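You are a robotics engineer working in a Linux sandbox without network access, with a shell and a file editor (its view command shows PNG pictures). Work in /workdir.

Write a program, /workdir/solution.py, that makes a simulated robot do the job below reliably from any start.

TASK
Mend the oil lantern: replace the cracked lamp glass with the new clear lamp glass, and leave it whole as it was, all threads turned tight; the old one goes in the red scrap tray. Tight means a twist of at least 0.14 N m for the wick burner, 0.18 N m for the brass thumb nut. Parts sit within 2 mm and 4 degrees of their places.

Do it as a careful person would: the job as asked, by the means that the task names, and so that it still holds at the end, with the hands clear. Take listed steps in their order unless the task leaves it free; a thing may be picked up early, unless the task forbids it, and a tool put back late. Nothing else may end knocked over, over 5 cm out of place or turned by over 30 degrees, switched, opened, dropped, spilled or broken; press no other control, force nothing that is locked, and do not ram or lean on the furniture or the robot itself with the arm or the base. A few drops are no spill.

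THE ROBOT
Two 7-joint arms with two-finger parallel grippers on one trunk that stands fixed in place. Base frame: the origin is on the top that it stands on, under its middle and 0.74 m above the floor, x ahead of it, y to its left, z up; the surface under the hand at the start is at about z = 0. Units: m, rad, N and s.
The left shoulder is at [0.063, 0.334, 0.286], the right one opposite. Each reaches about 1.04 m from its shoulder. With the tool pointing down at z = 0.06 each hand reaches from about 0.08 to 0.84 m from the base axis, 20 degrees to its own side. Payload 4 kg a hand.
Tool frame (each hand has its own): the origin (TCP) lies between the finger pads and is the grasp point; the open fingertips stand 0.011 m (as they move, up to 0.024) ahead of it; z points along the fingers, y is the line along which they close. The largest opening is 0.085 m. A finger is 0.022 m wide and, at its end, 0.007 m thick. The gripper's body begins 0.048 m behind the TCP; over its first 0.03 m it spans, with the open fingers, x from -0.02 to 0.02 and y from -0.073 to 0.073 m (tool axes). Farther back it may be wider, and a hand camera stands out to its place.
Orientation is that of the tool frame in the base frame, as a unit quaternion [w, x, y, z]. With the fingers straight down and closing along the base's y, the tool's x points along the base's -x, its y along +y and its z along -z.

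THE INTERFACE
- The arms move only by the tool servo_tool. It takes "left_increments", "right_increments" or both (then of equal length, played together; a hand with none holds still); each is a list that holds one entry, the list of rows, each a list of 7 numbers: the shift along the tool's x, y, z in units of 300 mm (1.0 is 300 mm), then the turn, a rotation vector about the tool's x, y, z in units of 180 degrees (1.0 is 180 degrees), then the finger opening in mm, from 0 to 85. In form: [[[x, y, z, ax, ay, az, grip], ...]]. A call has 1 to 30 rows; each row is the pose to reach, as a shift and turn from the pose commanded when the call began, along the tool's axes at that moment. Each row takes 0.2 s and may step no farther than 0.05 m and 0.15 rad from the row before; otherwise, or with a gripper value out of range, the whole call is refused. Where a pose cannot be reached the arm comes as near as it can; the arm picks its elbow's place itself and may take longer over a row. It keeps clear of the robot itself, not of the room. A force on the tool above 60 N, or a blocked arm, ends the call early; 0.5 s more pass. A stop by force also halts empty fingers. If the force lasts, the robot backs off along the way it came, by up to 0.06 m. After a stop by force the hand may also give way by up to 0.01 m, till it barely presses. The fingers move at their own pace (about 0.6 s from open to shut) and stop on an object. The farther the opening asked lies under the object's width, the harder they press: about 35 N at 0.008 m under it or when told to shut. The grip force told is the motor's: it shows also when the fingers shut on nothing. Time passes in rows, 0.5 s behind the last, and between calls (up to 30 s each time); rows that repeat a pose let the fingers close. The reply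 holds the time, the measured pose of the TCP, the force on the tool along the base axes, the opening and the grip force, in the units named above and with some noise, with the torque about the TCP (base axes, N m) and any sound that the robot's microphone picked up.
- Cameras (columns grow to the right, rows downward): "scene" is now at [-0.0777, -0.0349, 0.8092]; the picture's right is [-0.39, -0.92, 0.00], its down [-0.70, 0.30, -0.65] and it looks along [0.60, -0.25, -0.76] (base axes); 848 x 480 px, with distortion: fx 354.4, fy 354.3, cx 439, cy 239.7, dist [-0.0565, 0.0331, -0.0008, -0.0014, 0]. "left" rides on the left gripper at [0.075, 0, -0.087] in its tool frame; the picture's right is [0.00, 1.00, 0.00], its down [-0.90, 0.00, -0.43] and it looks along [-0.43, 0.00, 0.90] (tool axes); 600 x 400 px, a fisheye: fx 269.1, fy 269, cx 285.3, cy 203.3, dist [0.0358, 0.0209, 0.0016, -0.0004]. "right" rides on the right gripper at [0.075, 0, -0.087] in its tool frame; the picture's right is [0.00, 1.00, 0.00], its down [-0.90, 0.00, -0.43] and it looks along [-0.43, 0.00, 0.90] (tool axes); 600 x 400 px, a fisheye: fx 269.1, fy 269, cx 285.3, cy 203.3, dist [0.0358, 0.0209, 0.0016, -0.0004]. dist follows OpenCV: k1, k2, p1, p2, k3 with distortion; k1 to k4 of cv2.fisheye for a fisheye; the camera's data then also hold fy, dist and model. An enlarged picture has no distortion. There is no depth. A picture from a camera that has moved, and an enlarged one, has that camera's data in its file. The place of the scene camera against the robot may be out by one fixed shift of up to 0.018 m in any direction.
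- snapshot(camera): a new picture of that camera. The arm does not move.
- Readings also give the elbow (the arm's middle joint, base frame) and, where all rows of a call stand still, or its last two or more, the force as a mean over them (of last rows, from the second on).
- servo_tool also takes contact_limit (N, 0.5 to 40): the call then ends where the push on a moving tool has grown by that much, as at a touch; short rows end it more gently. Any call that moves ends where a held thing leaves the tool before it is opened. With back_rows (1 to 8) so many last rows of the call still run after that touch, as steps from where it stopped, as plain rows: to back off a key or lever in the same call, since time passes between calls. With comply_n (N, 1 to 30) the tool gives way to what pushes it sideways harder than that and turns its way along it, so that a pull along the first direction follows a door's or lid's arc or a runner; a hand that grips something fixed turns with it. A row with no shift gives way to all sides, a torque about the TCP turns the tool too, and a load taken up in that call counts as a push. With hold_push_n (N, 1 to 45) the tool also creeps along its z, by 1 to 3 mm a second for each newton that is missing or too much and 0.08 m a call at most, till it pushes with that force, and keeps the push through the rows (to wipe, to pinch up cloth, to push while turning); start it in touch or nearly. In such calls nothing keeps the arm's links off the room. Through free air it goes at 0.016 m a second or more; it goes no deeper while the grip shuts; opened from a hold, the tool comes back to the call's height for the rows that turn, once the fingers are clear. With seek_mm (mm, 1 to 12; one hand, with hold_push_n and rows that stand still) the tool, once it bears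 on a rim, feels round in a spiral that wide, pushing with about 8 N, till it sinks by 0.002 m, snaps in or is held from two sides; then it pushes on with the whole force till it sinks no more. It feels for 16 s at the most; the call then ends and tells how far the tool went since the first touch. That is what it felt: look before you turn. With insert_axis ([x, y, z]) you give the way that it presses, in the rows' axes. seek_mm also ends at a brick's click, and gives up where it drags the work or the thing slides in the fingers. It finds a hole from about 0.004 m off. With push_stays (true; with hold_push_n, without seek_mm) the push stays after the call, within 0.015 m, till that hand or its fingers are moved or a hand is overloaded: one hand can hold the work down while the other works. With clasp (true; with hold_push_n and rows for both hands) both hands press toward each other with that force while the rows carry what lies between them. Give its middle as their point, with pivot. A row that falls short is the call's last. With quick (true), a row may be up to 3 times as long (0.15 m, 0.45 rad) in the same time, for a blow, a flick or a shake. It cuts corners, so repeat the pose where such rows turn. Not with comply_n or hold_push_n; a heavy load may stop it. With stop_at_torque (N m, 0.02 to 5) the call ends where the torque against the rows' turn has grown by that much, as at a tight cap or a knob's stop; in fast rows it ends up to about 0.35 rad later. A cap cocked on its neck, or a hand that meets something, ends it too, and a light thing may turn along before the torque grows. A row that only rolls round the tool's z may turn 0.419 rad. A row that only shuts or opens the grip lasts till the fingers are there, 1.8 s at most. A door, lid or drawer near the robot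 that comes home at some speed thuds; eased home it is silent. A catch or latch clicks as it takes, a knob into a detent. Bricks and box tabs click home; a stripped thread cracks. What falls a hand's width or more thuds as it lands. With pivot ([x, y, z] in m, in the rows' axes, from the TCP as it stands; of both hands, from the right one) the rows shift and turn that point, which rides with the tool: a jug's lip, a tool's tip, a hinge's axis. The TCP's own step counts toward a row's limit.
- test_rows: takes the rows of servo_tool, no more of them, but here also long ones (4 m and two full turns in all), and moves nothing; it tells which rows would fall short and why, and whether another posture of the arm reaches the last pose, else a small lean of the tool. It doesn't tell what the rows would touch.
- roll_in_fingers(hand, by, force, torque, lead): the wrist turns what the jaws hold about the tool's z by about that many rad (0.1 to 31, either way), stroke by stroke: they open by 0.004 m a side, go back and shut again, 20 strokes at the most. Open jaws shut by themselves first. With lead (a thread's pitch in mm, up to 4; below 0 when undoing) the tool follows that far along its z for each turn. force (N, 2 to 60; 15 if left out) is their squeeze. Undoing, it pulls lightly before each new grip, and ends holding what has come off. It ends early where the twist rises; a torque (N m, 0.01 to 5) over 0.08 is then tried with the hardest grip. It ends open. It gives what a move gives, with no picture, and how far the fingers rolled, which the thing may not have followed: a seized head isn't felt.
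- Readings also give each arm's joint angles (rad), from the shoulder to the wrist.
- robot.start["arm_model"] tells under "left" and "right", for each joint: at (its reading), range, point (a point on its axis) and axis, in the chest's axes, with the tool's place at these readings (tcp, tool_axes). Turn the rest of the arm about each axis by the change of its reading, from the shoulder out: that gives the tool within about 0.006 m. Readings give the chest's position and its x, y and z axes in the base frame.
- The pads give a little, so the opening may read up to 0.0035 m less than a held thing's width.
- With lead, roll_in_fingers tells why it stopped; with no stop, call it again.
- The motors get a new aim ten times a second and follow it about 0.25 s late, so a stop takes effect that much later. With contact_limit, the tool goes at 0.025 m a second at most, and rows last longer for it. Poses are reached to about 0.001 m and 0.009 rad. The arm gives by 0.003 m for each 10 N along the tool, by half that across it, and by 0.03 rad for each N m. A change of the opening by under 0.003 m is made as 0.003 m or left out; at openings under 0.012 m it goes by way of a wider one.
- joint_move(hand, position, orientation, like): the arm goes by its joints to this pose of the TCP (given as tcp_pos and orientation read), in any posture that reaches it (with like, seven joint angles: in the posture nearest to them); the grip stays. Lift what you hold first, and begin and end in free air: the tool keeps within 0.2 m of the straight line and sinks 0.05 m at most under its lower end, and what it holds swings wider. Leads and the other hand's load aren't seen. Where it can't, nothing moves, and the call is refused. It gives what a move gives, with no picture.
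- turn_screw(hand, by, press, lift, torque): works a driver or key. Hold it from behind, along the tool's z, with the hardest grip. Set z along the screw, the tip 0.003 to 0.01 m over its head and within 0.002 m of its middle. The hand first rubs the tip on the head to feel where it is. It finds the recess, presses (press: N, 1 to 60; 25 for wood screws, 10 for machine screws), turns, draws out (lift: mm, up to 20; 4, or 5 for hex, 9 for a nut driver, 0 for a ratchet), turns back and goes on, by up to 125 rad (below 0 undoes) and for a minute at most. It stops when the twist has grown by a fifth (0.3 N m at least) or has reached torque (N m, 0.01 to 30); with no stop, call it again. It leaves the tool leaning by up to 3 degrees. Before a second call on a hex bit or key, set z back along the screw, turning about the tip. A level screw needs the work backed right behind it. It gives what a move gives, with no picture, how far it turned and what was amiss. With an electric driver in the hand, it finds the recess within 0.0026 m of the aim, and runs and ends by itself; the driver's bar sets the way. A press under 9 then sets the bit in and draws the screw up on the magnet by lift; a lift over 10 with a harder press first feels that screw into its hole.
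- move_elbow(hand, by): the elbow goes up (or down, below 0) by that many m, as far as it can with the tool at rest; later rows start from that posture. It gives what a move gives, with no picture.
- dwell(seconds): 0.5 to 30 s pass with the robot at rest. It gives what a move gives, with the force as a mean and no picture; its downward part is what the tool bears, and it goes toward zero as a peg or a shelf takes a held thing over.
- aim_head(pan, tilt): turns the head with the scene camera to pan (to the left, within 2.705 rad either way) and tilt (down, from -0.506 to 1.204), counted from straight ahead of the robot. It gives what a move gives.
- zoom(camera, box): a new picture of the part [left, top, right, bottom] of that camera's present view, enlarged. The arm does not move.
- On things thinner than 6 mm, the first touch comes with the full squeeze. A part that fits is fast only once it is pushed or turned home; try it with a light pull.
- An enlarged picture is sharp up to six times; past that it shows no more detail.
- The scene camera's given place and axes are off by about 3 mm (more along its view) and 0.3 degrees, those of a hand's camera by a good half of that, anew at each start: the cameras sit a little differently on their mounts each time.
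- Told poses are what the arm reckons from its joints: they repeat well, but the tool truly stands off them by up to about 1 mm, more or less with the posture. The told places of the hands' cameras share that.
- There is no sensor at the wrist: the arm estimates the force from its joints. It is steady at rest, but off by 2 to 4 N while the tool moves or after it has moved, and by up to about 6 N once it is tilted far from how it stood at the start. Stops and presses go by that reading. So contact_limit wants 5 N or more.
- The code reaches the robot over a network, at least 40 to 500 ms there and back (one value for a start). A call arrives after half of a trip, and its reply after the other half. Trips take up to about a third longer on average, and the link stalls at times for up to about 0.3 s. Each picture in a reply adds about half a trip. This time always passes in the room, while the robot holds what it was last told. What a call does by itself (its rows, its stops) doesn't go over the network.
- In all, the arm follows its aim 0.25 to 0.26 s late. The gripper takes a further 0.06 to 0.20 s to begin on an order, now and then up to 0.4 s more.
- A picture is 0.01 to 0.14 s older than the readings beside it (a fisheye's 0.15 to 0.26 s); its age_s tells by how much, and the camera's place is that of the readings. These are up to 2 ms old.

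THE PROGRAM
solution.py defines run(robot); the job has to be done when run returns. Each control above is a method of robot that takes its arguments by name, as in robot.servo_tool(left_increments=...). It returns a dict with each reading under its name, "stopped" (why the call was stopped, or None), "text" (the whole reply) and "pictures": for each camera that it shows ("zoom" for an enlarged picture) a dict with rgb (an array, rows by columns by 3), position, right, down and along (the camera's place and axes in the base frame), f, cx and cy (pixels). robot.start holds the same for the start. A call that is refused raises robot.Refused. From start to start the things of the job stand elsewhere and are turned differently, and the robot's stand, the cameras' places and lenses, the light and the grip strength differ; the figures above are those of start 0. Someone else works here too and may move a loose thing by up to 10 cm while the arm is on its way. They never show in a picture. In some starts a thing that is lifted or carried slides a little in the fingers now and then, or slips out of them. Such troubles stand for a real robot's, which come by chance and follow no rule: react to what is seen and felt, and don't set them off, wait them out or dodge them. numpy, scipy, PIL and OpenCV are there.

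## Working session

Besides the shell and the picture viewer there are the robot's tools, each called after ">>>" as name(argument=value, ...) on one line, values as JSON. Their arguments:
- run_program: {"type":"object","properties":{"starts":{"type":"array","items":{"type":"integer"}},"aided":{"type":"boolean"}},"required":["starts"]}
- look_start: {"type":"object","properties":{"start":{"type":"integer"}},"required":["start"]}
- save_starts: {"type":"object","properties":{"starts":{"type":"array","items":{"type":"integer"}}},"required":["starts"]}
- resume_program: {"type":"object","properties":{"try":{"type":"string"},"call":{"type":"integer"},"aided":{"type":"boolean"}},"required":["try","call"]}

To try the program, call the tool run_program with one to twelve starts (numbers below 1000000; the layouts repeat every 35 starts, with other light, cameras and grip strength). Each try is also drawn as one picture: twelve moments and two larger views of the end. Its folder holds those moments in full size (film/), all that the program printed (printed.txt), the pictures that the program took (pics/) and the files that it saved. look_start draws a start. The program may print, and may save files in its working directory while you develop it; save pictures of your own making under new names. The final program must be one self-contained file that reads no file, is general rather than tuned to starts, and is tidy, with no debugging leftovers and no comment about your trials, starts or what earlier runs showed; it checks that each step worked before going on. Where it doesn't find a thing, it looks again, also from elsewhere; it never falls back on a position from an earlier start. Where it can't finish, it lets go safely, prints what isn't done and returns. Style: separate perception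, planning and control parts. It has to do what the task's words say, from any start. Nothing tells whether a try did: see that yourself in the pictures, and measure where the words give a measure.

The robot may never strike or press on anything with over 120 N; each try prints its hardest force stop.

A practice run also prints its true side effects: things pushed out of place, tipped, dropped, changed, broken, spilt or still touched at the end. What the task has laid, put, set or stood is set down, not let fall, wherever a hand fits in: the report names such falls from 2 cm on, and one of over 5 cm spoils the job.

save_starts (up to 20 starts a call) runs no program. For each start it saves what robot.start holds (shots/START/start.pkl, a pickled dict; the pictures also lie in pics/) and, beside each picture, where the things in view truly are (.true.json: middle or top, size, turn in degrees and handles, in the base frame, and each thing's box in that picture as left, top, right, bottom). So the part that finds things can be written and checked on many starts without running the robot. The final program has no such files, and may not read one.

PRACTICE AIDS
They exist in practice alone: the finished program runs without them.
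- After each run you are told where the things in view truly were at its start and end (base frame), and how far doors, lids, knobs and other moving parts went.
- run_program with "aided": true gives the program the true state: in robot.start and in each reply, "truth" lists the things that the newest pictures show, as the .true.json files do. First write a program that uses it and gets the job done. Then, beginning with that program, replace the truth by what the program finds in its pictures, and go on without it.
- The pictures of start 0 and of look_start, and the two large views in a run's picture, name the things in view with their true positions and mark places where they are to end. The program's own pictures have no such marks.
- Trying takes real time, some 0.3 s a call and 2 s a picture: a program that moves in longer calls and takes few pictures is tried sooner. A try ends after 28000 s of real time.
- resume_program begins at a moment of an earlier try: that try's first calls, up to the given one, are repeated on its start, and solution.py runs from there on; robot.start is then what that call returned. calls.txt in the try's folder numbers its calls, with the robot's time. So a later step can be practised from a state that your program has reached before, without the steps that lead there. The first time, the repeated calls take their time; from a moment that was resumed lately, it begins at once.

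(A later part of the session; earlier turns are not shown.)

```bash
cd /workdir && cat src/c_planning.py
```

```text
# ======================================================================================
# Planning
# ======================================================================================

WRIST_MIDDLE, WRIST_SWEEP = 195.0, 220.0  # the range of yaws in which the right hand turns at ease
YAWS = np.arange(45.0, 316.0, 22.5)
STEADY_PITCH = 55.0                  # of the left hand on the tank
GRIP_PITCH, MOST_PITCH = 40.0, 45.0  # of the right hand when it rights what has fallen over
OVERVIEW_HEIGHT = 0.38
VIEWPOINTS = [(0.0, 0.0, 0), (0.14, 0.06, 0), (-0.12, 0.06, 0), (0.24, 0.04, 70), (0.0, 0.10, -80)]  # along, before, turned
SHOULDER = np.array([0.063, -0.334, 0.286])
UPPER_ARM, FOREARM, WRIST_TO_TCP = 0.42, 0.314, 0.31
HEADROOM = 0.018                     # under what is carried
LOWEST_ELBOW = 0.42                  # that keeps the upper arm above all things on the table


def hand_balls(opening):
    """Balls (x, y, z, radius) in the tool frame that together enclose a hand and its wrist."""
    half = opening / 2
    balls = [(0, 0, -0.075, 0.028), (0, 0, -0.125, 0.046), (0, 0, -0.18, 0.05), (0, 0, -0.24, 0.055),
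             (0.078, 0, -0.100, 0.028), (0.045, 0, -0.115, 0.028)]
    for side in (-1, 1):
        balls += [(0, side * (half + 0.003), 0.011, 0.012), (0, side * (half + 0.006), -0.010, 0.013),
                  (0, side * (half + 0.014), -0.034, 0.017), (0, side * (0.036 + 0.4 * half), -0.068, 0.022)]
    return np.array(balls)


def elbow_for(wrist):
    """Where the right elbow is when it stands as high as it can."""
    far = np.linalg.norm(wrist - SHOULDER, axis=-1, keepdims=True)
    forward = (wrist - SHOULDER) / far
    upward = (UP - forward * forward[..., 2:]) / np.sqrt(1.0001 - forward[..., 2:] ** 2)
    along = np.clip((far ** 2 + UPPER_ARM ** 2 - FOREARM ** 2) / (2 * far), -UPPER_ARM, UPPER_ARM)
    return SHOULDER + along * forward + np.sqrt(UPPER_ARM ** 2 - along ** 2) * upward


class Room:
    """How much room there is among the things on the table."""

    def __init__(self, scene, but, hold):
        unknown = np.clip(3 * distance_to(scene.table), 0.2, 0.28)  # what is very tall leans back from its foot
        self.heights = np.where(scene.tall, unknown, -1.0).astype(np.float32)
        solids = scene.solids(but)
        if hold:
            solids += [lathe((ball[3] + 0.012, ball[3] + 0.012)) + hold.place(ball[:3]) for ball in hand_balls(0)]
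        for solid in sorted(solids, key=lambda solid: solid[:, 2].max()):
            cells = np.round((solid[:, :2] - GRID[0, 0, :2]) / GRID_STEP)[:, ::-1].astype(np.int32)
            layer = cv2.fillConvexPoly(np.full_like(self.heights, -1), cv2.convexHull(cells), float(solid[:, 2].max()))
            self.heights = np.maximum(self.heights, layer)
        self.distances, self.tops = {}, {}

    def top(self, points, radius):
        """The height of the tallest thing within the radius of each point."""
        cells = int(np.ceil(radius / GRID_STEP))
        if cells not in self.tops:
            self.tops[cells] = cv2.dilate(self.heights, disc(cells))
        return at_cells(self.tops[cells], points)

    def beside(self, points, height):
        """Distance from the points to the nearest thing that reaches above the height."""
        level = int(np.floor(height / 0.005))
        if level not in self.distances:
            self.distances[level] = distance_to(self.heights > level * 0.005)
        cells = (points[..., 1::-1] - GRID[0, 0, 1::-1]) / GRID_STEP
        return sample(self.distances[level], cells.reshape(-1, GRID.shape[1] if cells.ndim == 3 else 1, 2)).reshape(cells.shape[:-1])

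    def for_arm(self, tool, opening, shifts=np.zeros(3)):
        """The least gap around the right hand and forearm on their way straight down into the pose.

        The pose is shifted over the table by each of the shifts. Where the arm would be strained the gap is -1.
        """
        poses = (tool, tool_pose(tool.p, tool_angles(tool)[0])) if abs(tool_angles(tool)[1]) > 5 else (tool,)
        centres = [(pose.place(ball[:3]), ball[3]) for pose in poses for ball in hand_balls(opening)]
        gaps = [self.beside(shifts + centre, centre[2] - radius) - radius for centre, radius in centres]
        wrist = tool.place(-WRIST_TO_TCP * UP)
        elbow = elbow_for(shifts + wrist)
        forearm = elbow - shifts - wrist
        gaps += [self.beside(shifts + wrist + share * forearm, wrist[2] + share * (LOWEST_ELBOW - wrist[2]) - 0.06) - 0.06
                 for share in (0, 0.25, 0.5)]
        at_ease = (elbow[..., 2] > LOWEST_ELBOW) & (forearm @ tool.R[:, 2] < 0.25 * FOREARM)
        return np.where(at_ease, np.min(gaps, axis=0), -1.0)


def yaw_near(yaw, period, wish=WRIST_MIDDLE):
    """Of the yaws that are as good as the given one, that nearest to the wish."""
    return wish + wrapped(yaw - wish, period)


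def seat_yaw(scene, part=None):
    """The yaw for work on the lantern: the fingers close along the line of its rods, but across it for a glass."""
    yaw = yaw_near(scene.lantern.pose.yaw + (0 if part and part.body is GLASS else 90), 180)
    if part is scene.hood is scene.held:
        yaw += wrapped(scene.lantern.pose.yaw - (tool_pose(np.zeros(3), yaw) @ part.pose).yaw, 180)
    return yaw


def straight_way(start, goal, step, degrees):
    """Tool poses along a straight line; the yaw runs evenly, never through the wrist's dead end at zero."""
    angles, change, way = tool_angles(start), tool_angles(goal) - tool_angles(start), goal.p - start.p
    count = int(max(np.linalg.norm(way) / step, np.linalg.norm(change) / degrees)) + 1
    return [tool_pose(start.p + share * way, *(angles + share * change)) for share in np.arange(1, count + 1) / count]


def travel_height(scene):
    """The height of the TCP at which the right hand and its load pass over the lantern and its parts."""
    part = scene.held
    below = np.linalg.norm(np.concatenate(placed(part.shape, part.pose)), axis=1).max() if part else FINGERTIP_EDGE[2]
    return max(solid[:, 2].max() for solid in scene.solids()) + below + HEADROOM


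def pose_above(scene, tool):
    """The pose at travel height, or higher if the tool is, in which the fingers point down at it."""
    return tool_pose(tool.p * FLAT + max(tool.p[2], travel_height(scene)) * UP, tool_angles(tool)[0])


def low_way(scene, start, goal):
    """Tool poses that take a held glass to a place above the goal, around tall things rather than over them.

    Of the ways with one bend, it is that on which the glass would fall least far if it slipped.
    """
    glass, room = scene.held, Room(scene, None, scene.steadied and scene.hold)
    foot = glass.pose.place(GLASS_RADIUS * UP)
    balls = np.r_[hand_balls(glass.grip.width), [[*foot, GLASS_RADIUS]]]
    bends = (start.p + goal.p) / 2 + 0.01 * np.array([(x, y, 0) for x, y in product(range(-15, 16), repeat=2)])
    shares = np.linspace(0, 1, 13)[:, None, None]
    ways = np.r_[start.p + shares * (bends - start.p), bends + shares[1:] * (goal.p - bends)] * FLAT
    yaws = np.linspace(tool_angles(start)[0], tool_angles(goal)[0], len(ways))
    for points, yaw in zip(ways, yaws):
        centres = tool_pose(np.zeros(3), yaw).place(balls[:, :3])
        points[:, 2] = np.max([np.maximum(room.top(points + centre, radius + 0.012), 0.022) + radius - centre[2] + HEADROOM
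                               for centre, radius in zip(centres, balls[:, 3])], axis=0)
    ways[..., 2] = maximum_filter1d(ways[..., 2], 3, axis=0)
    ends = np.r_[[np.full_like(bends, start.p)], ways, [np.full_like(bends, goal.p)]]
    near_edge = np.maximum(0.1 - at_cells(distance_to(~scene.table & ~scene.tall), ends), 0)
    risks = (ends[..., 2] - 0.05 + 3 * near_edge)[1:] * np.linalg.norm(np.diff(ends, axis=0), axis=-1)
    return [tool_pose(point, yaw) for point, yaw in zip(ways[:, risks.sum(axis=0).argmin()], yaws)]


def choose_viewpoints(scene):
    """The places from which to look over the table: for each, a high tool pose and a lower one."""
    yaw = seat_yaw(scene)
    return [[tool_pose(scene.lantern.pose.p + along * heading(yaw - 90) + (0.03 - before) * heading(yaw) + height * UP,
                       np.clip(yaw + turned, 90, 300)) for height in (OVERVIEW_HEIGHT, OVERVIEW_HEIGHT - 0.07)]
            for along, before, turned in VIEWPOINTS]


def choose_lookouts(scene, part):
    """Tool poses from which to look closely at a loose part, the best first."""
    points = (part.middle + (part.height / 2 + 0.06) * UP, part.middle * FLAT + 0.27 * UP)
    return [tool_pose(point, tool_angles(tool)[0]) for point, tool in product(points, choose_grips(scene, part))]


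def grips_for(part, pose, pitch=0.0):
    """The tool poses in which a part that rests in that pose can be gripped; one that has fallen over, at that pitch."""
    if pose.tilt < 20:
        yaws = YAWS if part.is_round else (pose.yaw + np.array([90, 270])) % 360
        return [tool_pose(pose.p + part.grip.height * UP, yaw) for yaw in yaws if YAWS[0] <= yaw <= YAWS[-1]]
    if pose.tilt > 135:  # a nut on its head is taken by the shank
        grips = [(pose.place(0.021 * UP), yaw, side * pitch) for yaw in YAWS for side in (-1, 1)]
    else:
        grips = []
        for end in (pose, pose @ END_OVER_END) if part.body is GLASS else (pose,):
            point, toward_top = end.place(part.grip.lying * UP), bearing(end.R[:, 2])
            point[2] = max(point[2] - 0.018, lowest(part, pose) + 0.003)
            grips += [(point, toward_top, -pitch), (point, (toward_top + 180) % 360, pitch)]
    return [tool_pose(point, yaw, lean) @ Pose(-FINGERTIP_EDGE * [np.sign(lean), 1, 1])
            for point, yaw, lean in grips if YAWS[0] - 10 <= yaw <= YAWS[-1] + 10]


def choose_grips(scene, part):
    """The tool poses for gripping a loose part: first those that let it be righted, then those with the most room."""
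    room = Room(scene, part, scene.steadied and scene.hold)

    def ranked(pitch, least_gap):
        gaps = [(room.for_arm(tool, part.grip.gape), tool) for tool in grips_for(part, part.pose, pitch)]
        gaps.sort(key=lambda gap: 4e-5 * abs(tool_angles(gap[1])[0] - WRIST_MIDDLE) - min(gap[0], 0.03))
        return [tool for gap, tool in gaps if gap > least_gap]

    aslant = [GRIP_PITCH] * (part is not scene.old_glass) + [20.0] * (part is scene.hood)  # its brim overhangs its knob
    return [tool for pitch in aslant if part.has_fallen_over for tool in ranked(pitch, 0.002)] + ranked(0.0, -0.025)


def grip_room(scene, part, hold):
    room = Room(scene, part, hold)
    return max(room.for_arm(tool, part.grip.gape) for tool in grips_for(part, part.pose))


def swing_of(part):
    """By how much the held part leans in the fingers: the pitch of the hand that sets it upright."""
    return np.degrees(np.arctan2(-part.pose.R[0, 2], -part.pose.R[2, 2]))


def hangs_plumb(part):
    return abs(swing_of(part)) < 3


def release_pitches(part):
    """The pitches of the hand at which the held part can be left to rest, the most upright way first."""
    needed = [swing_of(part) - np.copysign(tilt, swing_of(part)) for tilt in part.tilts]
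    limit = max(MOST_PITCH + (45 if part.body is HOOD else 12), min(np.abs(needed)) + 1)  # the rest it tips by itself
    return [np.clip(pitch, -MOST_PITCH, MOST_PITCH) for pitch in needed if abs(pitch) < limit]


def tool_for(part, point, yaw, pitch=None):
    """The tool pose that brings the held part down on that point; upright, unless a pitch is given."""
    tool = tool_pose(np.zeros(3), yaw, swing_of(part) if pitch is None else pitch)
    pose = tool @ part.pose
    over_point = pose.place(part.height / 2 * UP * (pose.tilt > 20))
    return tool.shifted(point - over_point * FLAT - lowest(part, pose) * UP)


def lowest(part, pose):
    return np.concatenate(placed(part.shape, pose))[:, 2].min()


def settled(part, pose):
    """How the part comes to rest when it is let go in that pose."""
    tilt = min(part.tilts, key=lambda tilt: abs(tilt - pose.tilt))
    yaw = bearing(pose.R[:, 2]) if tilt % 180 else pose.yaw
    return upright(pose.place(part.height / 2 * UP) * FLAT, yaw) @ resting(part.shape, tilt, 90 * bool(tilt))


def choose_spots(scene, part):
    """Tool poses for setting the held part down on the table, the best first.

    A part that can't be righted in this grip is laid so that it can be gripped aslant next.
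    """
    off_edge = distance_to(~scene.table & ~scene.tall)
    off_lantern = np.linalg.norm(GRID - scene.lantern.pose.p, axis=-1)
    is_upright = abs(swing_of(part)) < 20
    room = Room(scene, part, is_upright and scene.hold)
    around_part = room.beside(GRID, 0.0) - (part.radius if is_upright else np.hypot(part.radius, part.height / 2))
    liking = np.minimum(off_edge, 0.13) + np.minimum(around_part, 0.04) - 0.3 * np.abs(off_lantern - 0.16)
    allowed = scene.table & (off_edge > part.radius + 0.025) & (around_part > 0.008) & (off_lantern < 0.35)
    spots, choices = GRID[allowed], []
    for rank, pitch in enumerate(release_pitches(part) if len(spots) else ()):
        for yaw in YAWS:
            tool = tool_for(part, np.zeros(3), yaw, pitch)
            gap, rest = room.for_arm(tool, part.grip.gape, spots), settled(part, tool @ part.pose)
            if rest.tilt > 20 and abs(pitch) < 20:
                gap = np.minimum(gap, np.max([room.for_arm(grip, part.grip.gape, spots) for grip in grips_for(part, rest, GRIP_PITCH)], axis=0))
            score = np.where(gap > 0.004, liking[allowed] + 5 * np.minimum(gap, 0.022), -np.inf)
            if np.isfinite(score.max()):
                choices.append((score.max() - rank - 2e-4 * abs(yaw - WRIST_MIDDLE), tool.shifted(spots[score.argmax()])))
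    return [tool for _, tool in sorted(choices, key=lambda choice: -choice[0])]


def choose_tray_spots(scene, part):
    """Tool poses for setting the held part squarely into the middle of the tray, the best first."""
    room, tray = Room(scene, scene.tray, scene.steadied and scene.hold), scene.tray.pose
    yaws = [yaw_near(tray.yaw, 90) + by for by in (0, -90, 90)]
    tools = [tool_for(part, tray.p + TRAY_FLOOR * UP, yaw, min(release_pitches(part), key=abs)) for yaw in yaws]
    return sorted(tools, key=lambda tool: -min(room.for_arm(tool, part.grip.gape), 0.03))


def choose_holds(scene):
    """Poses in which the left hand's shut fingertips rest on the tank between the rods, the best first."""
    lantern = scene.lantern.pose
    touch = lantern.p + 0.049 * heading(yaw_near(lantern.yaw + 90, 180, 60)) + TANK_TOP * UP
    holds = [tool_pose(touch, yaw, STEADY_PITCH) @ Pose(-FINGERTIP_EDGE) for yaw in (275, 265, 255, 285, 295)]
    return sorted(holds, key=lambda hold: len(parts_in_way(scene, hold)))


def parts_in_way(scene, hold):
    """The loose parts that the left hand would come too near on its way to that pose, and nuts that it would bar."""
    balls = hand_balls(0)
    centres = np.concatenate([hold.shifted(-back * hold.R[:, 2] * FLAT).place(balls[:, :3]) for back in (0, 0.02, 0.04)])
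    radii = np.tile(balls[:, 3], 3)
    blocking = []
    for part in scene.parts:
        if part.state == "loose" and part.pose:
            offsets = centres[:, None] - np.concatenate(placed(part.shape, part.pose))
            offsets[..., 2] = np.maximum(offsets[..., 2], 0)
            if np.min(np.linalg.norm(offsets, axis=-1) - radii[:, None]) < 0.014 or (
                    part in scene.nuts and grip_room(scene, part, hold) < min(grip_room(scene, part, None), 0.002)):
                blocking.append(part)
    return blocking


def points_around(play):
    """Offsets, the smallest first, that leave no point nearby farther than the play from one of them."""
    rings = [(1.0, 0), (1.73, 30), (2.0, 0)]
    return [np.zeros(3)] + [1.7 * play * size * heading(start + angle) for size, start in rings for angle in range(0, 360, 60)]


def strokes_for(lift):
    """Equal turns of the wrist that together move a nut that far up its thread."""
    degrees = 360 * lift / THREAD_PITCH
    count = int(abs(degrees) / WRIST_SWEEP) + 1
    return [degrees / count] * count


def next_step(scene):
    """What is to be done next and to which part, or None once the lantern is mended."""
    old, new, hood = scene.old_glass, scene.new_glass, scene.hood
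    if scene.held:
        return ("scrap" if scene.held is old else "set aside"), scene.held
    for part in scene.parts:
        if part.has_fallen_over:
            return "pick up", part
    for part in scene.parts:
        if part.state == "askew" or (part.on_lantern and old.on_lantern):
            return ("unscrew" if part in scene.nuts else "take off"), part
    if old.state != "scrapped":
        return "pick up", old
    if not scene.burner_tight:
        return "tighten burner", scene.lantern
    for part in (new, hood, *sorted(scene.nuts, key=lambda nut: (nut.state == "loose", nut.lift))):
        if part.state == "loose":
            return "put on", part
        if part.state == "started":
            return "run down", part
    if any(nut.state != "fitted" for nut in scene.nuts):
        return "tighten nuts", scene.lantern
    return None if scene.checked else ("check", scene.lantern)


def left_to_do(scene):
    jobs = [("the cracked glass is not in the scrap tray", scene.old_glass.state != "scrapped"),
            ("the clear glass is not fitted", scene.new_glass.state != "fitted"),
            ("the hood is not fitted", scene.hood.state != "fitted"),
            ("the wick burner is not known to be tight", not scene.burner_tight),
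            ("the thumb nuts are not both tight", any(nut.state != "fitted" for nut in scene.nuts)),
            ("the lantern has not passed its last check", not scene.checked)]
    return [job for job, is_open in jobs if is_open]
```

```bash
cd /workdir && sed -n 1,330p src/d_control.py
```

```text
# ======================================================================================
# Control
# ======================================================================================

class Mishap(Exception):
    """A step did not go as planned."""


class Hand:
    """One arm with its gripper. Moves are reckoned from the pose last commanded, the aim."""

    def __init__(self, robot, side, readings):
        self.robot, self.side, self.readings = robot, side, readings
        self.aim, self.gape = self.pose, WIDE_OPEN

    def read(self, name):
        return self.readings[f"{self.side}_{name}"]

    @property
    def pose(self):
        w, x, y, z = self.read("orientation")
        return Pose(self.read("tcp_pos"), Rotation.from_quat([x, y, z, w]).as_matrix())

    @property
    def yaw(self):
        return tool_angles(self.aim)[0]

    def grips(self, grip):
        return self.read("grip_force") > 6 and 0.009 < self.read("opening") < grip.width + 0.004

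    def call(self, tool, **arguments):
        reply = getattr(self.robot, tool)(**arguments)
        self.readings.update(reply)
        return reply

    def rows(self, steps):
        """Pairs of pose and opening, as servo_tool takes them."""
        moves = [(self.aim.inverse() @ pose, gape) for pose, gape in steps]
        rows = [[*(move.p / 0.3), *(Rotation.from_matrix(move.R).as_rotvec() / np.pi), 1000 * gape] for move, gape in moves]
        return {f"{self.side}_increments": [np.array(rows, float).tolist()]}

    def play(self, steps, **options):
        """Go through the steps; returns why the arm was stopped, or None."""
        for first in range(0, len(steps), 30):
            chunk = steps[first:first + 30]
            stopped = self.call("servo_tool", **self.rows(chunk), **options)["stopped"]
            self.aim, self.gape = chunk[-1]
            if stopped or "hold_push_n" in options or np.linalg.norm(self.pose.p - self.aim.p) > 0.006:
                self.aim = self.pose
            if stopped:
                return stopped
        return None

    def go(self, steps):
        """Go through steps in which nothing should stop the arm."""
        if stopped := self.play(steps):
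            raise Mishap(f"the {self.side} arm was stopped: {stopped}")

    def line(self, goal, gape=None, step=0.04):
        return [(pose, self.gape if gape is None else gape) for pose in straight_way(self.aim, goal, step, 7.5)]

    def roll(self, degrees, gape, rise=0.0, pace=23.5):
        """Steps that only roll the hand, to a higher yaw for degrees above zero."""
        count = int(abs(degrees) / pace) + 1
        return [(Pose(self.aim.p + share * rise * UP, self.aim.R @ turn("z", -share * degrees)), gape)
                for share in np.arange(1, count + 1) / count]

    def move(self, goal, gape=None, step=0.04, within=0.006):
        """Move through free air and come to rest that near to the goal."""
        steps = self.line(goal, gape, step)
        self.go(steps + steps[-1:])
        self.settle(goal, within)

    def settle(self, goal, within):
        for _ in range(4):
            error = self.pose.p - self.aim.p
            if np.linalg.norm(self.pose.p - goal.p) < within:
                return
            self.aim = self.aim.shifted(error * (1.0 if np.linalg.norm(error) > 0.002 else 0.6))
            steps = self.line(goal)
            self.go(steps + steps[-1:])
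        if np.linalg.norm(self.pose.p - goal.p) > max(within, 0.003):
            raise Mishap(f"the {self.side} hand can't get there")

    def feel(self, way, limit=7, step=0.005):
        """Move slowly by that way; returns whether something stopped the hand."""
        return bool(self.play(self.line(self.aim.shifted(way), step=step), contact_limit=limit))

    def rise_to(self, height, gape=None):
        if self.aim.p[2] < height - 0.001:
            self.move(self.aim.at_height(height), gape)

    def fingers(self, gape):
        self.play([(self.aim, gape)])

    def can_reach(self, *goals):
        """Whether the hand could go to the poses, one after the other."""
        way = [pose for start, goal in zip((self.aim, *goals), goals) for pose in straight_way(start, goal, 0.2, 22.5)]
        return "every row is in reach" in self.call("test_rows", **self.rows([(pose, self.gape) for pose in way]))["text"]

    def swing(self, goal, posture):
        """Go by the joints into the arm's working posture."""
        x, y, z, w = Rotation.from_matrix(goal.R).as_quat()
        stopped = self.call("joint_move", hand=self.side, position=goal.p.tolist(), orientation=[w, x, y, z], like=posture)["stopped"]
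        self.aim = self.pose
        if stopped:
            raise Mishap(f"the {self.side} arm was stopped: {stopped}")


class Eye:
    """The camera on a hand."""

    def __init__(self, hand, other, scene):
        self.hand, self.other, self.scene = hand, other, scene
        self.lens = View(hand.readings["pictures"][hand.side])
        self.on_tool = hand.pose.inverse() @ self.lens.told
        self.mount = np.zeros(6)

    def view(self, picture, load=True):
        """The picture with the hands left out, and with load also what they hold."""
        tool, part = self.hand.pose, self.scene.held
        fingers = placed(finger_shape(self.hand.read("opening")), tool)
        if self.other.pose.p[2] < tool.p[2] - 0.08:
            fingers += placed(finger_shape(self.other.read("opening")), self.other.pose)
        if part and load:
            fingers += placed(part.shape, tool @ part.pose)
        return View(picture, tool, fingers).remount(self.mount)

    def wide(self):
        return self.view(self.hand.call("snapshot", camera=self.hand.side)["pictures"][self.hand.side])

    def close(self, point, radius, load=True):
        """An enlarged picture of what lies within the radius around the point."""
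        self.lens.camera = self.hand.pose @ self.on_tool
        half = np.clip(radius * self.lens.pixels_per_metre(point), 50, min(self.lens.size) // 2 - 1)
        middle = np.clip(self.lens.project(point), half, np.array(self.lens.size) - half)
        box = [int(edge) for edge in (*(middle - half), *(middle + half))]
        return self.view(self.hand.call("zoom", camera=self.hand.side, box=box)["pictures"]["zoom"], load)


WIDE_OPEN = 0.085
LEFT_REST = tool_pose((0.56, 0.24, 0.32), 275, STEADY_PITCH)
LEFT_POSTURE = [-0.2, 0.55, 0.0, 1.55, -1.0, 1.4, -1.05]
RIGHT_POSTURE = [0.15, 0.4, 0.1, 1.1, 0.0, 1.6, 0.7]
NUT_TWIST, BURNER_TWIST = 0.18, 0.14  # N m that count as tight
TWIST_MARGIN = 0.045                  # N m, for the doubt in the arm's readings
MOST_STEPS, MOST_SETBACKS = 80, 8


class Mender:
    """Carries out the steps, and keeps the scene up to date."""

    def __init__(self, robot):
        readings = dict(robot.start)
        self.robot, self.scene = robot, Scene()
        self.left, self.right = Hand(robot, "left", readings), Hand(robot, "right", readings)
        self.eye = Eye(self.right, self.left, self.scene)
        pictures = readings["pictures"]
        self.first_views = [View(pictures["scene"]), self.eye.view(pictures["right"]),
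                            Eye(self.left, self.right, self.scene).view(pictures["left"])]
        self.calibrated = False
        self.setbacks = 0  # mishaps since the last step that went through

    # ---- looking

    def get_ready(self):
        """Bring both arms into their working postures, find the lantern and calibrate the camera on it."""
        lantern, right = self.scene.lantern, self.right
        places = likely_places(self.first_views, lantern.shape, lantern.material, 3)
        self.left.fingers(0)
        self.left.rise_to(LEFT_REST.p[2])
        self.left.swing(LEFT_REST, LEFT_POSTURE)
        right.rise_to(OVERVIEW_HEIGHT)
        for place in places + [np.array([0.5, y, 0]) for y in (-0.25, -0.45, -0.05)]:
            overview = tool_pose(place + 0.03 * heading(225) + OVERVIEW_HEIGHT * UP, 225)
            right.swing(overview, RIGHT_POSTURE)
            right.move(overview, WIDE_OPEN)
            view = self.eye.wide()
            fit = best_first(search(view, self.scene, lantern, near) for near in likely_places([view], lantern.shape, lantern.material, 3))[0]
            if fit.score > GOOD_MATCH:
                lantern.pose = upright(fit.pose.p, yaw_near(fit.pose.yaw, 180, 135))
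                return self.calibrate()
        raise Mishap("the lantern was not found")

    def calibrate(self):
        lantern = self.scene.lantern
        views = [self.lantern_view(yaw) for yaw in (305, 215, 125)]
        fit = fit_outline(views, lantern.shape, lantern.material, lantern.pose, ON_TABLE, 0.015, calibrate=True)
        if fit.score < 0.8:
            raise Mishap("the lantern was not seen clearly")
        lantern.pose, self.eye.mount, self.calibrated = fit.pose, fit.mount, True

    def lantern_view(self, yaw):
        centre, held = self.scene.lantern.pose.p, self.scene.held
        self.travel(tool_pose(centre + 0.035 * heading(yaw) + 0.27 * UP, yaw), None if held else WIDE_OPEN)
        return self.eye.close(centre + 0.11 * UP, 0.085)

    def measure_lantern(self, yaw):
        lantern = self.scene.lantern
        fit = refit(self.lantern_view(yaw), lantern)
        if fit.score < GOOD_MATCH:
            raise Mishap("the lantern is not as it was")
        lantern.pose = fit.pose

    def survey(self):
        """Look over the table from above, from one place after another, until all that is loose is found."""
        scene, lantern = self.scene, self.scene.lantern
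        missing, views = scene.loose, []
        for choices in choose_viewpoints(scene):
            if not (viewpoint := next((pose for pose in choices if self.right.can_reach(pose)), None)):
                continue
            self.travel(viewpoint)
            views.append(self.eye.wide())
            found = locate(views[-1], self.eye.close, scene, missing)
            for thing, pose in found.items():
                thing.pose = upright(pose.p, yaw_near(pose.yaw, 180, lantern.pose.yaw)) if thing is lantern else pose
            if scene.old_glass.state == "loose" and scene.tray in found and tray_is_filled(views[-1], scene.tray):
                scene.old_glass.state, scene.old_glass.pose = "scrapped", upright(scene.tray.pose.p)
            missing = [thing for thing in missing if thing.state == "loose" and thing not in found]
            if not missing:
                break
        else:
            raise Mishap(f"the {missing[0].name} was not found")
        if not scene.held:
            scene.table, scene.tall = map_table(views[0], scene.solids())

    def glance(self):
        """Make sure, as far as it can be seen from here, that nothing has been moved."""
        known = [thing for thing in self.scene.loose if thing.pose]
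        for thing, pose in locate(self.eye.wide(), self.eye.close, self.scene, known).items():
            if apart(pose.place(thing.height / 2 * UP), thing.middle) > 0.012:
                thing.pose = thing.pose if thing is self.scene.lantern else pose
                raise Mishap(f"the {thing.name} has been moved")

    def inspect(self, part):
        """See how the held part sits in the fingers."""
        self.check_grip()
        view = self.eye.close(self.right.pose.place(part.middle), 0.6 * (part.height + part.radius) + 0.015, load=False)
        part.pose = pose_in_fingers(view.without(self.scene.solids()), part)

    def check_grip(self):
        part = self.scene.held
        if part and not self.right.grips(part.grip):
            raise Mishap(f"the {part.name} is not in the fingers")

    # ---- moving and gripping

    def travel(self, goal, gape=None):
        """Take the right hand over everything to a place above the pose."""
        right, above = self.right, pose_above(self.scene, goal)
        if right.aim.p[2] < travel_height(self.scene) - 0.001:
            right.move(pose_above(self.scene, right.aim))
        right.move(above, gape, 0.025 if self.scene.held else 0.04)
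        self.check_grip()

    def carry(self, part, goal):
        """Take the held part to a place above the pose; a glass, which breaks if it falls far, is kept low."""
        if part.body is not GLASS or not hangs_plumb(part):
            return self.travel(goal)
        right, way = self.right, low_way(self.scene, self.right.aim, goal)
        right.move(way[0], step=0.02)
        right.go([(pose, right.gape) for start, end in zip(way, way[1:]) for pose in straight_way(start, end, 0.02, 7.5)])
        right.move(way[-1])
        self.check_grip()

    def first_in_reach(self, hand, poses, purpose):
        for pose in poses:
            if hand.can_reach(*([pose_above(self.scene, pose)] if hand is self.right else []), pose):
                return pose
        raise Mishap(f"there is no room to {purpose}")

    def steady(self):
        """Have the left hand press the tank to the table."""
        scene, left = self.scene, self.left
        if scene.steadied:
            return
        for _ in range(5):
            self.survey()
            scene.hold = self.first_in_reach(left, choose_holds(scene), "hold the tank")
            if not (blocking := parts_in_way(scene, scene.hold)):
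                return self.press_tank()
            self.pick_up(blocking[0])
            self.set_aside(blocking[0])
        raise Mishap("there is no room to hold the tank")

    def press_tank(self):
        left, hold = self.left, self.scene.hold
        back = -hold.R[:, 2] * FLAT
        self.scene.steadied = True
        left.move(hold.shifted(0.04 * back + 0.13 * UP))
        self.glance()
        left.move(hold.shifted(0.04 * back + 0.012 * UP), within=0.002)
        self.glance()
        left.move(hold.shifted(0.008 * UP), step=0.02, within=0.0015)
        if not left.feel(-0.016 * UP, step=0.004) or abs(left.pose.p[2] - hold.p[2]) > 0.004:
            raise Mishap("the left hand missed the tank")
        # A pressing arm yields forward; easing back by as much keeps it from shoving the tank.
        left.play([(left.aim.shifted(ease * back), 0) for ease in np.linspace(0, 0.0025, 5)],
                  hold_push_n=20, push_stays=True, insert_axis=(hold.R.T @ -UP).tolist())

    def let_go_of_tank(self):
        scene, left = self.scene, self.left
        if scene.steadied:
            left.play(left.line(left.aim.shifted(0.028 * UP), step=0.01))
            left.aim = left.pose
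            left.move(scene.hold.shifted(-0.04 * scene.hold.R[:, 2] * FLAT).at_height(left.aim.p[2] + 0.01))
            left.rise_to(scene.hold.p[2] + 0.13)
            left.move(LEFT_REST)
            scene.steadied = False

    def come_down(self, goal, gape, top):
        """Bring the open fingers down to the pose, feeling their way from the thing's top on."""
        above = goal.at_height(max(top, goal.p[2]) + 0.026)
        self.right.move(above, gape, within=0.0008)
        if self.right.feel(goal.p - above.p, 8) and self.right.pose.p[2] > goal.p[2] + 0.004:
            raise Mishap("the fingers met something")

    def reach_to_seat(self, part, yaw):
        seat = self.scene.seat(part)
        goal = tool_pose(seat.p + part.grip.height * UP, yaw)
        self.travel(goal, part.grip.gape)
        self.come_down(goal, part.grip.gape, seat.p[2] + min(part.height, part.grip.height + 0.008))

    def grasp(self, part, pose):
        """Shut the fingers on a part that stands in that pose."""
        self.right.fingers(part.grip.squeeze)
        self.take_as_held(part, pose)
        self.check_grip()
```

```bash
cd /workdir && sed -n 331,700p src/d_control.py
```

```text
    def take_as_held(self, part, pose):
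        part.state, part.pose = "held", self.right.pose.inverse() @ pose
        if part.body is GLASS and part.pose.tilt < 80:
            part.pose = part.pose @ END_OVER_END
        part.pose.p[1] = 0.0

    def release(self, part, state, pose=None):
        self.right.fingers(part.grip.gape)
        part.state, part.pose = state, pose
        self.right.move(self.right.aim.shifted(0.04 * UP), step=0.02)

    def set_down(self, part, goal, state):
        """Lower the held part until it rests, with the hand about in that pose, and let go of it."""
        right, (yaw, pitch) = self.right, tool_angles(goal)
        spot = goal.p - tool_for(part, np.zeros(3), yaw, pitch).p
        self.carry(part, goal)
        self.glance()
        right.move(goal.shifted(0.04 * UP), step=0.025)
        self.inspect(part)
        pitch = min(release_pitches(part), key=lambda other: abs(other - pitch))
        right.move(tool_for(part, spot + 0.02 * UP, yaw, pitch), step=0.015)
        touched = right.feel(-0.035 * UP)
        self.check_grip()
        pose = right.pose @ part.pose
        if not touched or lowest(part, pose) > spot[2] + 0.014:
            raise Mishap(f"the {part.name} did not come to rest")
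        self.release(part, state, settled(part, pose).shifted(spot * UP))

    def feel_lift(self, part):
        """Touch a part on the lantern with shut fingertips, to learn how high it stands over its seat."""
        right, rim = self.right, GLASS_RADIUS * heading(seat_yaw(self.scene)) * (part.body is GLASS)
        above = tool_pose((self.scene.seat(part).p + rim) * FLAT + (part.top + part.lift + 0.009) * UP, WRIST_MIDDLE)
        self.travel(above, 0)
        right.move(above)
        if not right.feel(-(part.lift + 0.015) * UP, step=0.003):
            part.state, part.pose = "loose", None
            raise Mishap(f"the {part.name} is not on the lantern")
        part.lift = right.pose.p[2] - part.top

    # ---- threads

    def turn_nut(self, nut, degrees):
        """Turn the nut between the fingers, following its thread."""
        right, rise = self.right, THREAD_PITCH * degrees / 360
        right.go([(right.aim, nut.grip.squeeze)] + right.roll(degrees, nut.grip.squeeze, rise))
        if not right.grips(nut.grip):
            self.lose(nut)
            raise Mishap("the thumb nut is not in the fingers")
        nut.lift = min(nut.lift + rise, THREAD_LENGTH)
        # Half a turn about a point beside the rod draws the hand aside by twice as much.
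        pull = (right.pose.p - self.scene.seat(nut).p) * FLAT
        self.scene.lantern.pose = self.scene.lantern.pose.shifted(0.4 * pull)

    def screw(self, nut, lift):
        """Move the nut, which the fingers stand around, that far up its thread, stroke by stroke."""
        right, gape = self.right, nut.grip.gape
        for degrees in strokes_for(lift):
            start = WRIST_MIDDLE - degrees / 2
            steps = [(right.aim, gape)] + right.roll(start - right.yaw, gape)
            right.go(steps + steps[-1:])
            right.settle(tool_pose(self.scene.seat(nut).p + nut.grip.height * UP, start), 0.001)
            self.turn_nut(nut, degrees)

    def twist(self, grip, degrees):
        """Tighten what stands between the open fingers by that much at most; returns the twist that it withstood."""
        right, moments = self.right, []
        right.fingers(grip.squeeze)
        if not right.grips(grip):
            raise Mishap("the fingers shut on nothing")
        right.play(right.roll(-degrees, grip.squeeze, pace=10), stop_at_torque=0.3)
        for _ in range(3):
            right.go(right.roll(-3, grip.squeeze))
            moments.append(right.read("moment")[2])
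        right.fingers(grip.gape)
        return np.median(moments) - right.read("moment")[2]

    # ---- the steps

    def unscrew(self, nut):
        scene, right = self.scene, self.right
        self.steady()
        self.measure_lantern(seat_yaw(scene))
        if nut.state == "fitted":
            self.feel_lift(nut)
            nut.top, nut.lift = nut.top + nut.lift, 0.0
        self.reach_to_seat(nut, WRIST_MIDDLE - WRIST_SWEEP / 2)
        nut.state = "askew"
        for _ in range(6):
            self.screw(nut, max(THREAD_LENGTH - nut.lift, 0) + 0.55 * THREAD_PITCH)
            before = right.aim
            self.take_as_held(nut, scene.seat(nut))
            caught = right.feel(0.013 * UP, 8)
            self.check_grip()
            if not caught:
                return
            nut.state = "askew"
            right.move(before)
        raise Mishap("the thumb nut does not come off")

    def take_off(self, part):
        """Lift the hood or a glass straight off the lantern."""
        yaw = seat_yaw(self.scene, part)
        if part.body is GLASS:
            self.let_go_of_tank()
        self.measure_lantern(yaw)
        if part.state == "askew" and part.body is GLASS and self.setbacks > 1:
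            part.state, part.pose = "loose", None
            raise Mishap(f"the {part.name} stands off its seat")
        self.reach_to_seat(part, yaw)
        self.grasp(part, self.scene.seat(part))
        if self.right.feel(0.02 * UP, 10):
            self.check_grip()
            part.state = "askew"
            raise Mishap(f"the {part.name} does not come free")

    def pick_up(self, part):
        """Take a part from the table."""
        scene, right = self.scene, self.right
        over = self.first_in_reach(right, choose_lookouts(scene, part), f"look at the {part.name}")
        self.travel(over, part.grip.gape)
        self.glance()
        right.move(over)
        view = self.eye.close(part.middle, part.radius + part.height / 4 + 0.02)
        fit = examine(view.without(scene.around(part)), scene, part, part.middle)
        part.pose = fit.pose if fit.score > min(GOOD_MATCH, part.sure) else None
        if not part.pose:
            raise Mishap(f"the {part.name} is not where it was")
        if part.has_fallen_over:
            self.let_go_of_tank()
            right.call("move_elbow", hand=right.side, by=0.2)
        grips, tried = choose_grips(scene, part), max(self.setbacks - 1, 0)
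        goal = self.first_in_reach(right, grips[tried:] + grips[:tried], f"grip the {part.name}")
        if np.linalg.norm(tool_angles(goal) - tool_angles(over)) > 25:
            self.travel(goal)
        self.come_down(goal, part.grip.gape, min(np.concatenate(placed(part.shape, part.pose))[:, 2].max(), goal.p[2] + 0.03))
        self.grasp(part, part.pose)
        right.move(right.aim.shifted(0.03 * UP), step=0.015)
        self.inspect(part)

    def set_aside(self, part):
        self.set_down(part, self.first_in_reach(self.right, choose_spots(self.scene, part), f"set the {part.name} down"), "loose")

    def scrap(self, glass):
        scene = self.scene
        self.set_down(glass, self.first_in_reach(self.right, choose_tray_spots(scene, glass), "reach the tray"), "scrapped")
        self.travel(tool_pose(scene.tray.pose.p + 0.06 * heading(self.right.yaw) + 0.3 * UP, self.right.yaw))
        if not tray_is_filled(self.eye.wide(), scene.tray):
            glass.state, glass.pose = "loose", None
            raise Mishap("the cracked glass is not in the tray")

    def tighten_burner(self, lantern):
        """Twist the burner in the narrow range of yaws that the rods and the left hand leave."""
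        self.steady()
        self.measure_lantern(seat_yaw(self.scene))
        goal = tool_pose(lantern.pose.p + (TANK_TOP + BURNER_GRIP.height) * UP, yaw_near(lantern.pose.yaw - 37, 180, 98))
        self.travel(goal, BURNER_GRIP.gape)
        self.come_down(goal, BURNER_GRIP.gape, ROD_TOP)
        for _ in range(40):
            self.scene.burner_tight = self.twist(BURNER_GRIP, 5) > BURNER_TWIST + TWIST_MARGIN
            self.right.move(goal)
            if self.scene.burner_tight:
                return self.right.move(goal.at_height(ROD_TOP + 0.03), step=0.02)
        raise Mishap("the wick burner does not get tight")

    def put_on(self, part):
        scene, right, is_nut = self.scene, self.right, part in self.scene.nuts
        if is_nut:
            self.steady()
        else:
            self.let_go_of_tank()
        self.measure_lantern(seat_yaw(scene, part))
        self.pick_up(part)
        if not hangs_plumb(part):
            return
        part.lift = THREAD_LENGTH * is_nut
        self.insert(part)
        if is_nut:
            part.state = "started"
            self.turn_nut(part, WRIST_MIDDLE - WRIST_SWEEP / 2 - right.yaw)
            self.screw(part, 0.6 * THREAD_PITCH - part.lift)
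        self.release(part, "started" if is_nut else "fitted")

    def insert(self, part):
        """Bring the held part to its seat; if it does not go on, look at it from higher up and try all around."""
        above = tool_for(part, self.scene.seat(part).p, seat_yaw(self.scene, part))
        self.carry(part, above)
        self.glance()
        self.inspect(part)
        if self.sinks_home(part, np.zeros(3)):
            return
        self.travel(above)
        self.inspect(part)
        if not any(self.sinks_home(part, offset) for offset in points_around(part.play)):
            raise Mishap(f"the {part.name} did not go on")

    def sinks_home(self, part, offset):
        """Lower the held part that far off its seat; it is lifted again unless it comes to rest at the right height."""
        scene, right, seat = self.scene, self.right, self.scene.seat(part).p + offset
        entry = seat * FLAT + ((BURNER_TOP if part.body is GLASS else ROD_TOP) + 0.007) * UP

        def is_home():
            return abs((right.pose @ part.pose).p[2] - seat[2]) < 0.003

        if not hangs_plumb(part):
            return False
        right.move(tool_for(part, entry, seat_yaw(scene, part)), within=0.0007)
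        right.feel(seat - entry - 0.006 * UP)
        self.check_grip()
        if not is_home():
            self.inspect(part)
        if is_home():
            return True
        right.move(tool_for(part, entry, right.yaw), step=0.02)
        return False

    def run_down(self, nut):
        """Bring the nut to just above the hood: screwed any farther alone, it would tip the hood."""
        self.steady()
        self.measure_lantern(seat_yaw(self.scene))
        for _ in range(4):
            self.feel_lift(nut)
            if 0 < nut.lift < 0.0009:
                nut.state = "run down"
                return
            self.reach_to_seat(nut, WRIST_MIDDLE)
            self.screw(nut, 0.00045 - nut.lift)
            self.release(nut, "started")
        nut.state = "askew"
        raise Mishap("the thumb nut does not run down")

    def tighten_nuts(self, _):
        """Tighten the nuts by turns, a little at a time, until one after the other holds."""
        scene, holding = self.scene, 0
        self.steady()
        self.measure_lantern(seat_yaw(scene))
        for nut in 10 * sorted(scene.nuts, key=lambda nut: -nut.lift):
            self.reach_to_seat(nut, WRIST_MIDDLE + 60)
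            holding = holding + 1 if self.twist(nut.grip, 120) > NUT_TWIST + TWIST_MARGIN else 0
            if holding == 4:
                break
        for nut in scene.nuts:
            self.feel_lift(nut)
        tight = holding == 4 and all(abs(nut.lift) < 0.0013 for nut in scene.nuts)
        for nut in scene.nuts:
            nut.state = "fitted" if tight else "started"
        if not tight:
            raise Mishap("the thumb nuts did not get tight evenly")

    def check(self, _):
        """With the hands clear, see that the lantern stands whole."""
        self.let_go_of_tank()
        self.measure_lantern(seat_yaw(self.scene))
        self.survey()
        self.scene.checked = True

    # ---- mishaps

    def lose(self, part):
        """Note that the part is gone from the fingers; over its seat, it may now sit on top of anything there."""
        over_seat = apart(self.right.pose.p, self.scene.seat(part).p) < 0.04
        part.state, part.pose, part.lift = ("dropped", None, 0.03) if over_seat else ("loose", None, 0.0)

    def get_clear(self):
        """Let go of all that is not carried, and draw both hands back."""
        scene, right = self.scene, self.right
        right.aim = right.pose
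        if scene.held and not right.grips(scene.held.grip):
            self.lose(scene.held)
        if not scene.held:
            right.fingers(min(right.read("opening") + 0.014, WIDE_OPEN))
        if right.aim.p[2] < 0.22:
            right.feel((0.22 - right.aim.p[2]) * UP, 15)
        self.let_go_of_tank()

    def recover(self):
        self.get_clear()
        for part in self.scene.parts:
            if part.state == "dropped":
                self.feel_lift(part)
                part.state = "askew"
        self.survey()

    def give_up(self):
        """Set down what is held, if need be right where it is, and leave the hands clear."""
        part = self.scene.held
        with suppress(Mishap, self.robot.Refused):
            self.get_clear()
            if self.scene.held:
                self.set_aside(part)
        with suppress(Mishap, self.robot.Refused):
            if self.scene.held:
                self.right.feel(-self.right.aim.p[2] * UP)
                self.release(part, "loose")
            self.right.rise_to(0.3)

    def mend(self):
        for _ in range(MOST_STEPS):
            try:
                if not self.calibrated:
                    self.get_ready()
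                elif self.setbacks:
                    self.recover()
                if not (step := next_step(self.scene)):
                    return print("Done: the lantern is mended, and the cracked glass is in the scrap tray.")
                self.do(*step)
                self.setbacks = 0
            except (Mishap, self.robot.Refused) as mishap:
                print(f"Trouble: {mishap}")
                self.setbacks += 1
                if self.setbacks == MOST_SETBACKS:
                    break
        self.give_up()
        print("Not done: " + "; ".join(left_to_do(self.scene)) + ".")

    def do(self, action, thing):
        getattr(self, action.replace(" ", "_"))(thing)


def run(robot):
    Mender(robot).mend()
```

```bash
cd /workdir && cat t26.py t29.py dev/pt.py dev/sub.py tl.sh drops.py && ls runs | tail -30
```

```text
exec(open('dev/pt.py').read())
v=loadv('019_start59/v149'); sc=v.scene
n=[p for p in sc.nuts if p.has_fallen_over][0]
n.pose=examine(v.without(sc.around(n)),sc,n,n.middle).pose
room=Room(sc,n,None); print(n.pose.p*1000,n.pose.tilt,bearing(n.pose.R[:,2]),[(p.name,p.state,p.pose and (p.middle*1000).round()) for p in sc.parts])
for g in choose_grips(sc,n):
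    poses=(g,tool_pose(g.p,tool_angles(g)[0]))
    gaps=[[float(room.beside(p.place(b[:3]),p.place(b[:3])[2]-b[3])-b[3]) for b in hand_balls(n.grip.gape)] for p in poses]
    print(g.p*1000,tool_angles(g),'gap',room.for_arm(g,n.grip.gape),'\n   ',(np.array(gaps)*1000).round().astype(int).tolist())
exec(open('dev/pt.py').read())
import re
rows=[]
for f in sorted(glob.glob('runs/01[6-9]*/log.txt')):
    for m in re.finditer(r'#(\d+) t\d+ release \[(.*?)\] \[(.*?)\] el ([\d.]+) \[(.*?)\]',open(f).read()):
        p=np.array(m[2].split(),float)/1000; yaw,pitch=np.array(m[3].split(),float); j=np.array(m[5].split(),float)
        t=tool_pose(p,yaw,pitch); w=t.place(-WRIST_TO_TCP*UP); e=elbow_for(w); n=(w-SHOULDER)*FLAT; n/=np.linalg.norm(n); fa=w-e
        af=np.degrees(np.arctan2(fa@n,-fa[2])); at=np.degrees(np.arctan2(t.R[:,2]@n,-t.R[2,2])); out=np.degrees(np.arcsin(t.R[:,2]@np.cross(UP,n)))
        rows.append((round(af-at),round(out),f[5:-8],m[1],(p*1000).round()[:2],round(yaw),round(pitch),'el',round(float(m[4]),2),'ideal',e[2].round(2),j))
for r in sorted(rows,key=lambda r:r[0]): print(*r)
import pickle,time,sys,glob,json
exec(open('/workdir/src/a_head.py').read()+open('/workdir/src/b_perception.py').read()+open('/workdir/src/c_planning.py').read())
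sys.path.insert(0,'/workdir')
np.set_printoptions(precision=2,suppress=True,linewidth=200)
_l=open('/workdir/dev/log.py').read(); exec(_l[_l.index('def restore'):_l.index('def wrap')])
def draw(v,shape,pose,im=None,col=(0,255,0)):
    im=v.picture['rgb'][:,:,::-1].copy() if im is None else im
    pts,n,ok=outline(v,shape,pose); px=v.project(pose.place(pts))
    for p,o in zip(px,ok): cv2.circle(im,tuple(np.round(p).astype(int)),1,col if o else (0,0,255),-1)
    return im
def loadv(f):
    p=pickle.load(open(f if f.endswith('pkl') else f'/workdir/runs/{f}.pkl','rb')); p['rgb']=cv2.imdecode(p['rgb'],1)
    v=View(p,Pose(*p['tcp']),p['fingers']).remount(p['mount']); v.truth=p['truth']
    if 'state' in p: v.scene=Scene(); restore(v.scene,p['state'])
    return v
def tru(v,name,near=None):
    c=[t for t in v.truth if name in t['name'] and 'centre' in t]
    return min(c,key=lambda t:np.linalg.norm(np.array(t['centre'])-near)) if near is not None else c[0]
def sub(p,*pairs):
    s=open(p).read()
    for a,b in pairs:
        if isinstance(a,tuple):
            i=s.index(a[0]); j=s.index(a[1],i); s=s[:i]+b+s[j:]
        else:
            assert s.count(a)==1,(s.count(a),a); s=s.replace(a,b)
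    open(p,'w').write(s)
# tl.sh run from to [width]
sh lg.sh $1 ${4:-210} | awk -v a=$2 -v b=$3 '{ if (match($0,/#[0-9]+/)) n=substr($0,RSTART+1,RLENGTH-1)+0; if (n>=a && n<=b) print }' | grep -v " screw " | grep -v "| \[hardest" | grep -v " lantern \[" | grep -v " pressed " | grep -v "left z.*contact" | sed -e 's/; the commanded pose is now the measured one//; s/ | \[\]//; s/brass thumb nu/nut/g; s/thumb nut/nut/g; s/ lamp g//; s/lantern hood/hood/; s/lantern tank/tank/; s/scrap tray [^;]*; //; s/clearla/new/; s/cracked lamp g/old/; s/\. / /g; s/\.\]/]/g; s/\.0;/;/g; s/tank \[[^;]*$//'
import re,sys,glob
for f in sorted(sum([glob.glob(f'runs/{r}_*/log.txt') for r in sys.argv[2:]],[])):
    L=open(f).read().split('\n')
    for i,l in enumerate(L):
        m=re.search(r'#(\d+) t\d+ DROP (.*?) (rise|carry|\d+) \[(.*)\]',l)
        if m and re.search(sys.argv[1],m[2]):
            key={'hood':'lantern hood','clear glass':'clear lamp','cracked glass':'cracked lamp','thumb nut':'brass thumb'}[m[2]]
            t=next((x for x in L[i:] if ' truth ' in x),'')
            got=[re.sub(r'\s+',' ',re.sub(r'\.(?=[ \]])|\.0','',s[s.index('['):])) for s in t.split(';') if key in s]
            print(f.split('/')[1].replace('start',''),'#'+m[1],m[2][:7],m[3],[round(float(v)) for v in m[4].split()],'->',*got)
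017_start32
017_start33
017_start34
017_start35
017_start36
017_start37
018_start38
018_start39
018_start40
018_start41
018_start42
018_start43
018_start44
018_start45
018_start46
018_start47
018_start49
018_start50
019_start51
019_start52
019_start53
019_start54
019_start55
019_start56
019_start57
019_start58
019_start59
019_start60
019_start61
019_start62
```

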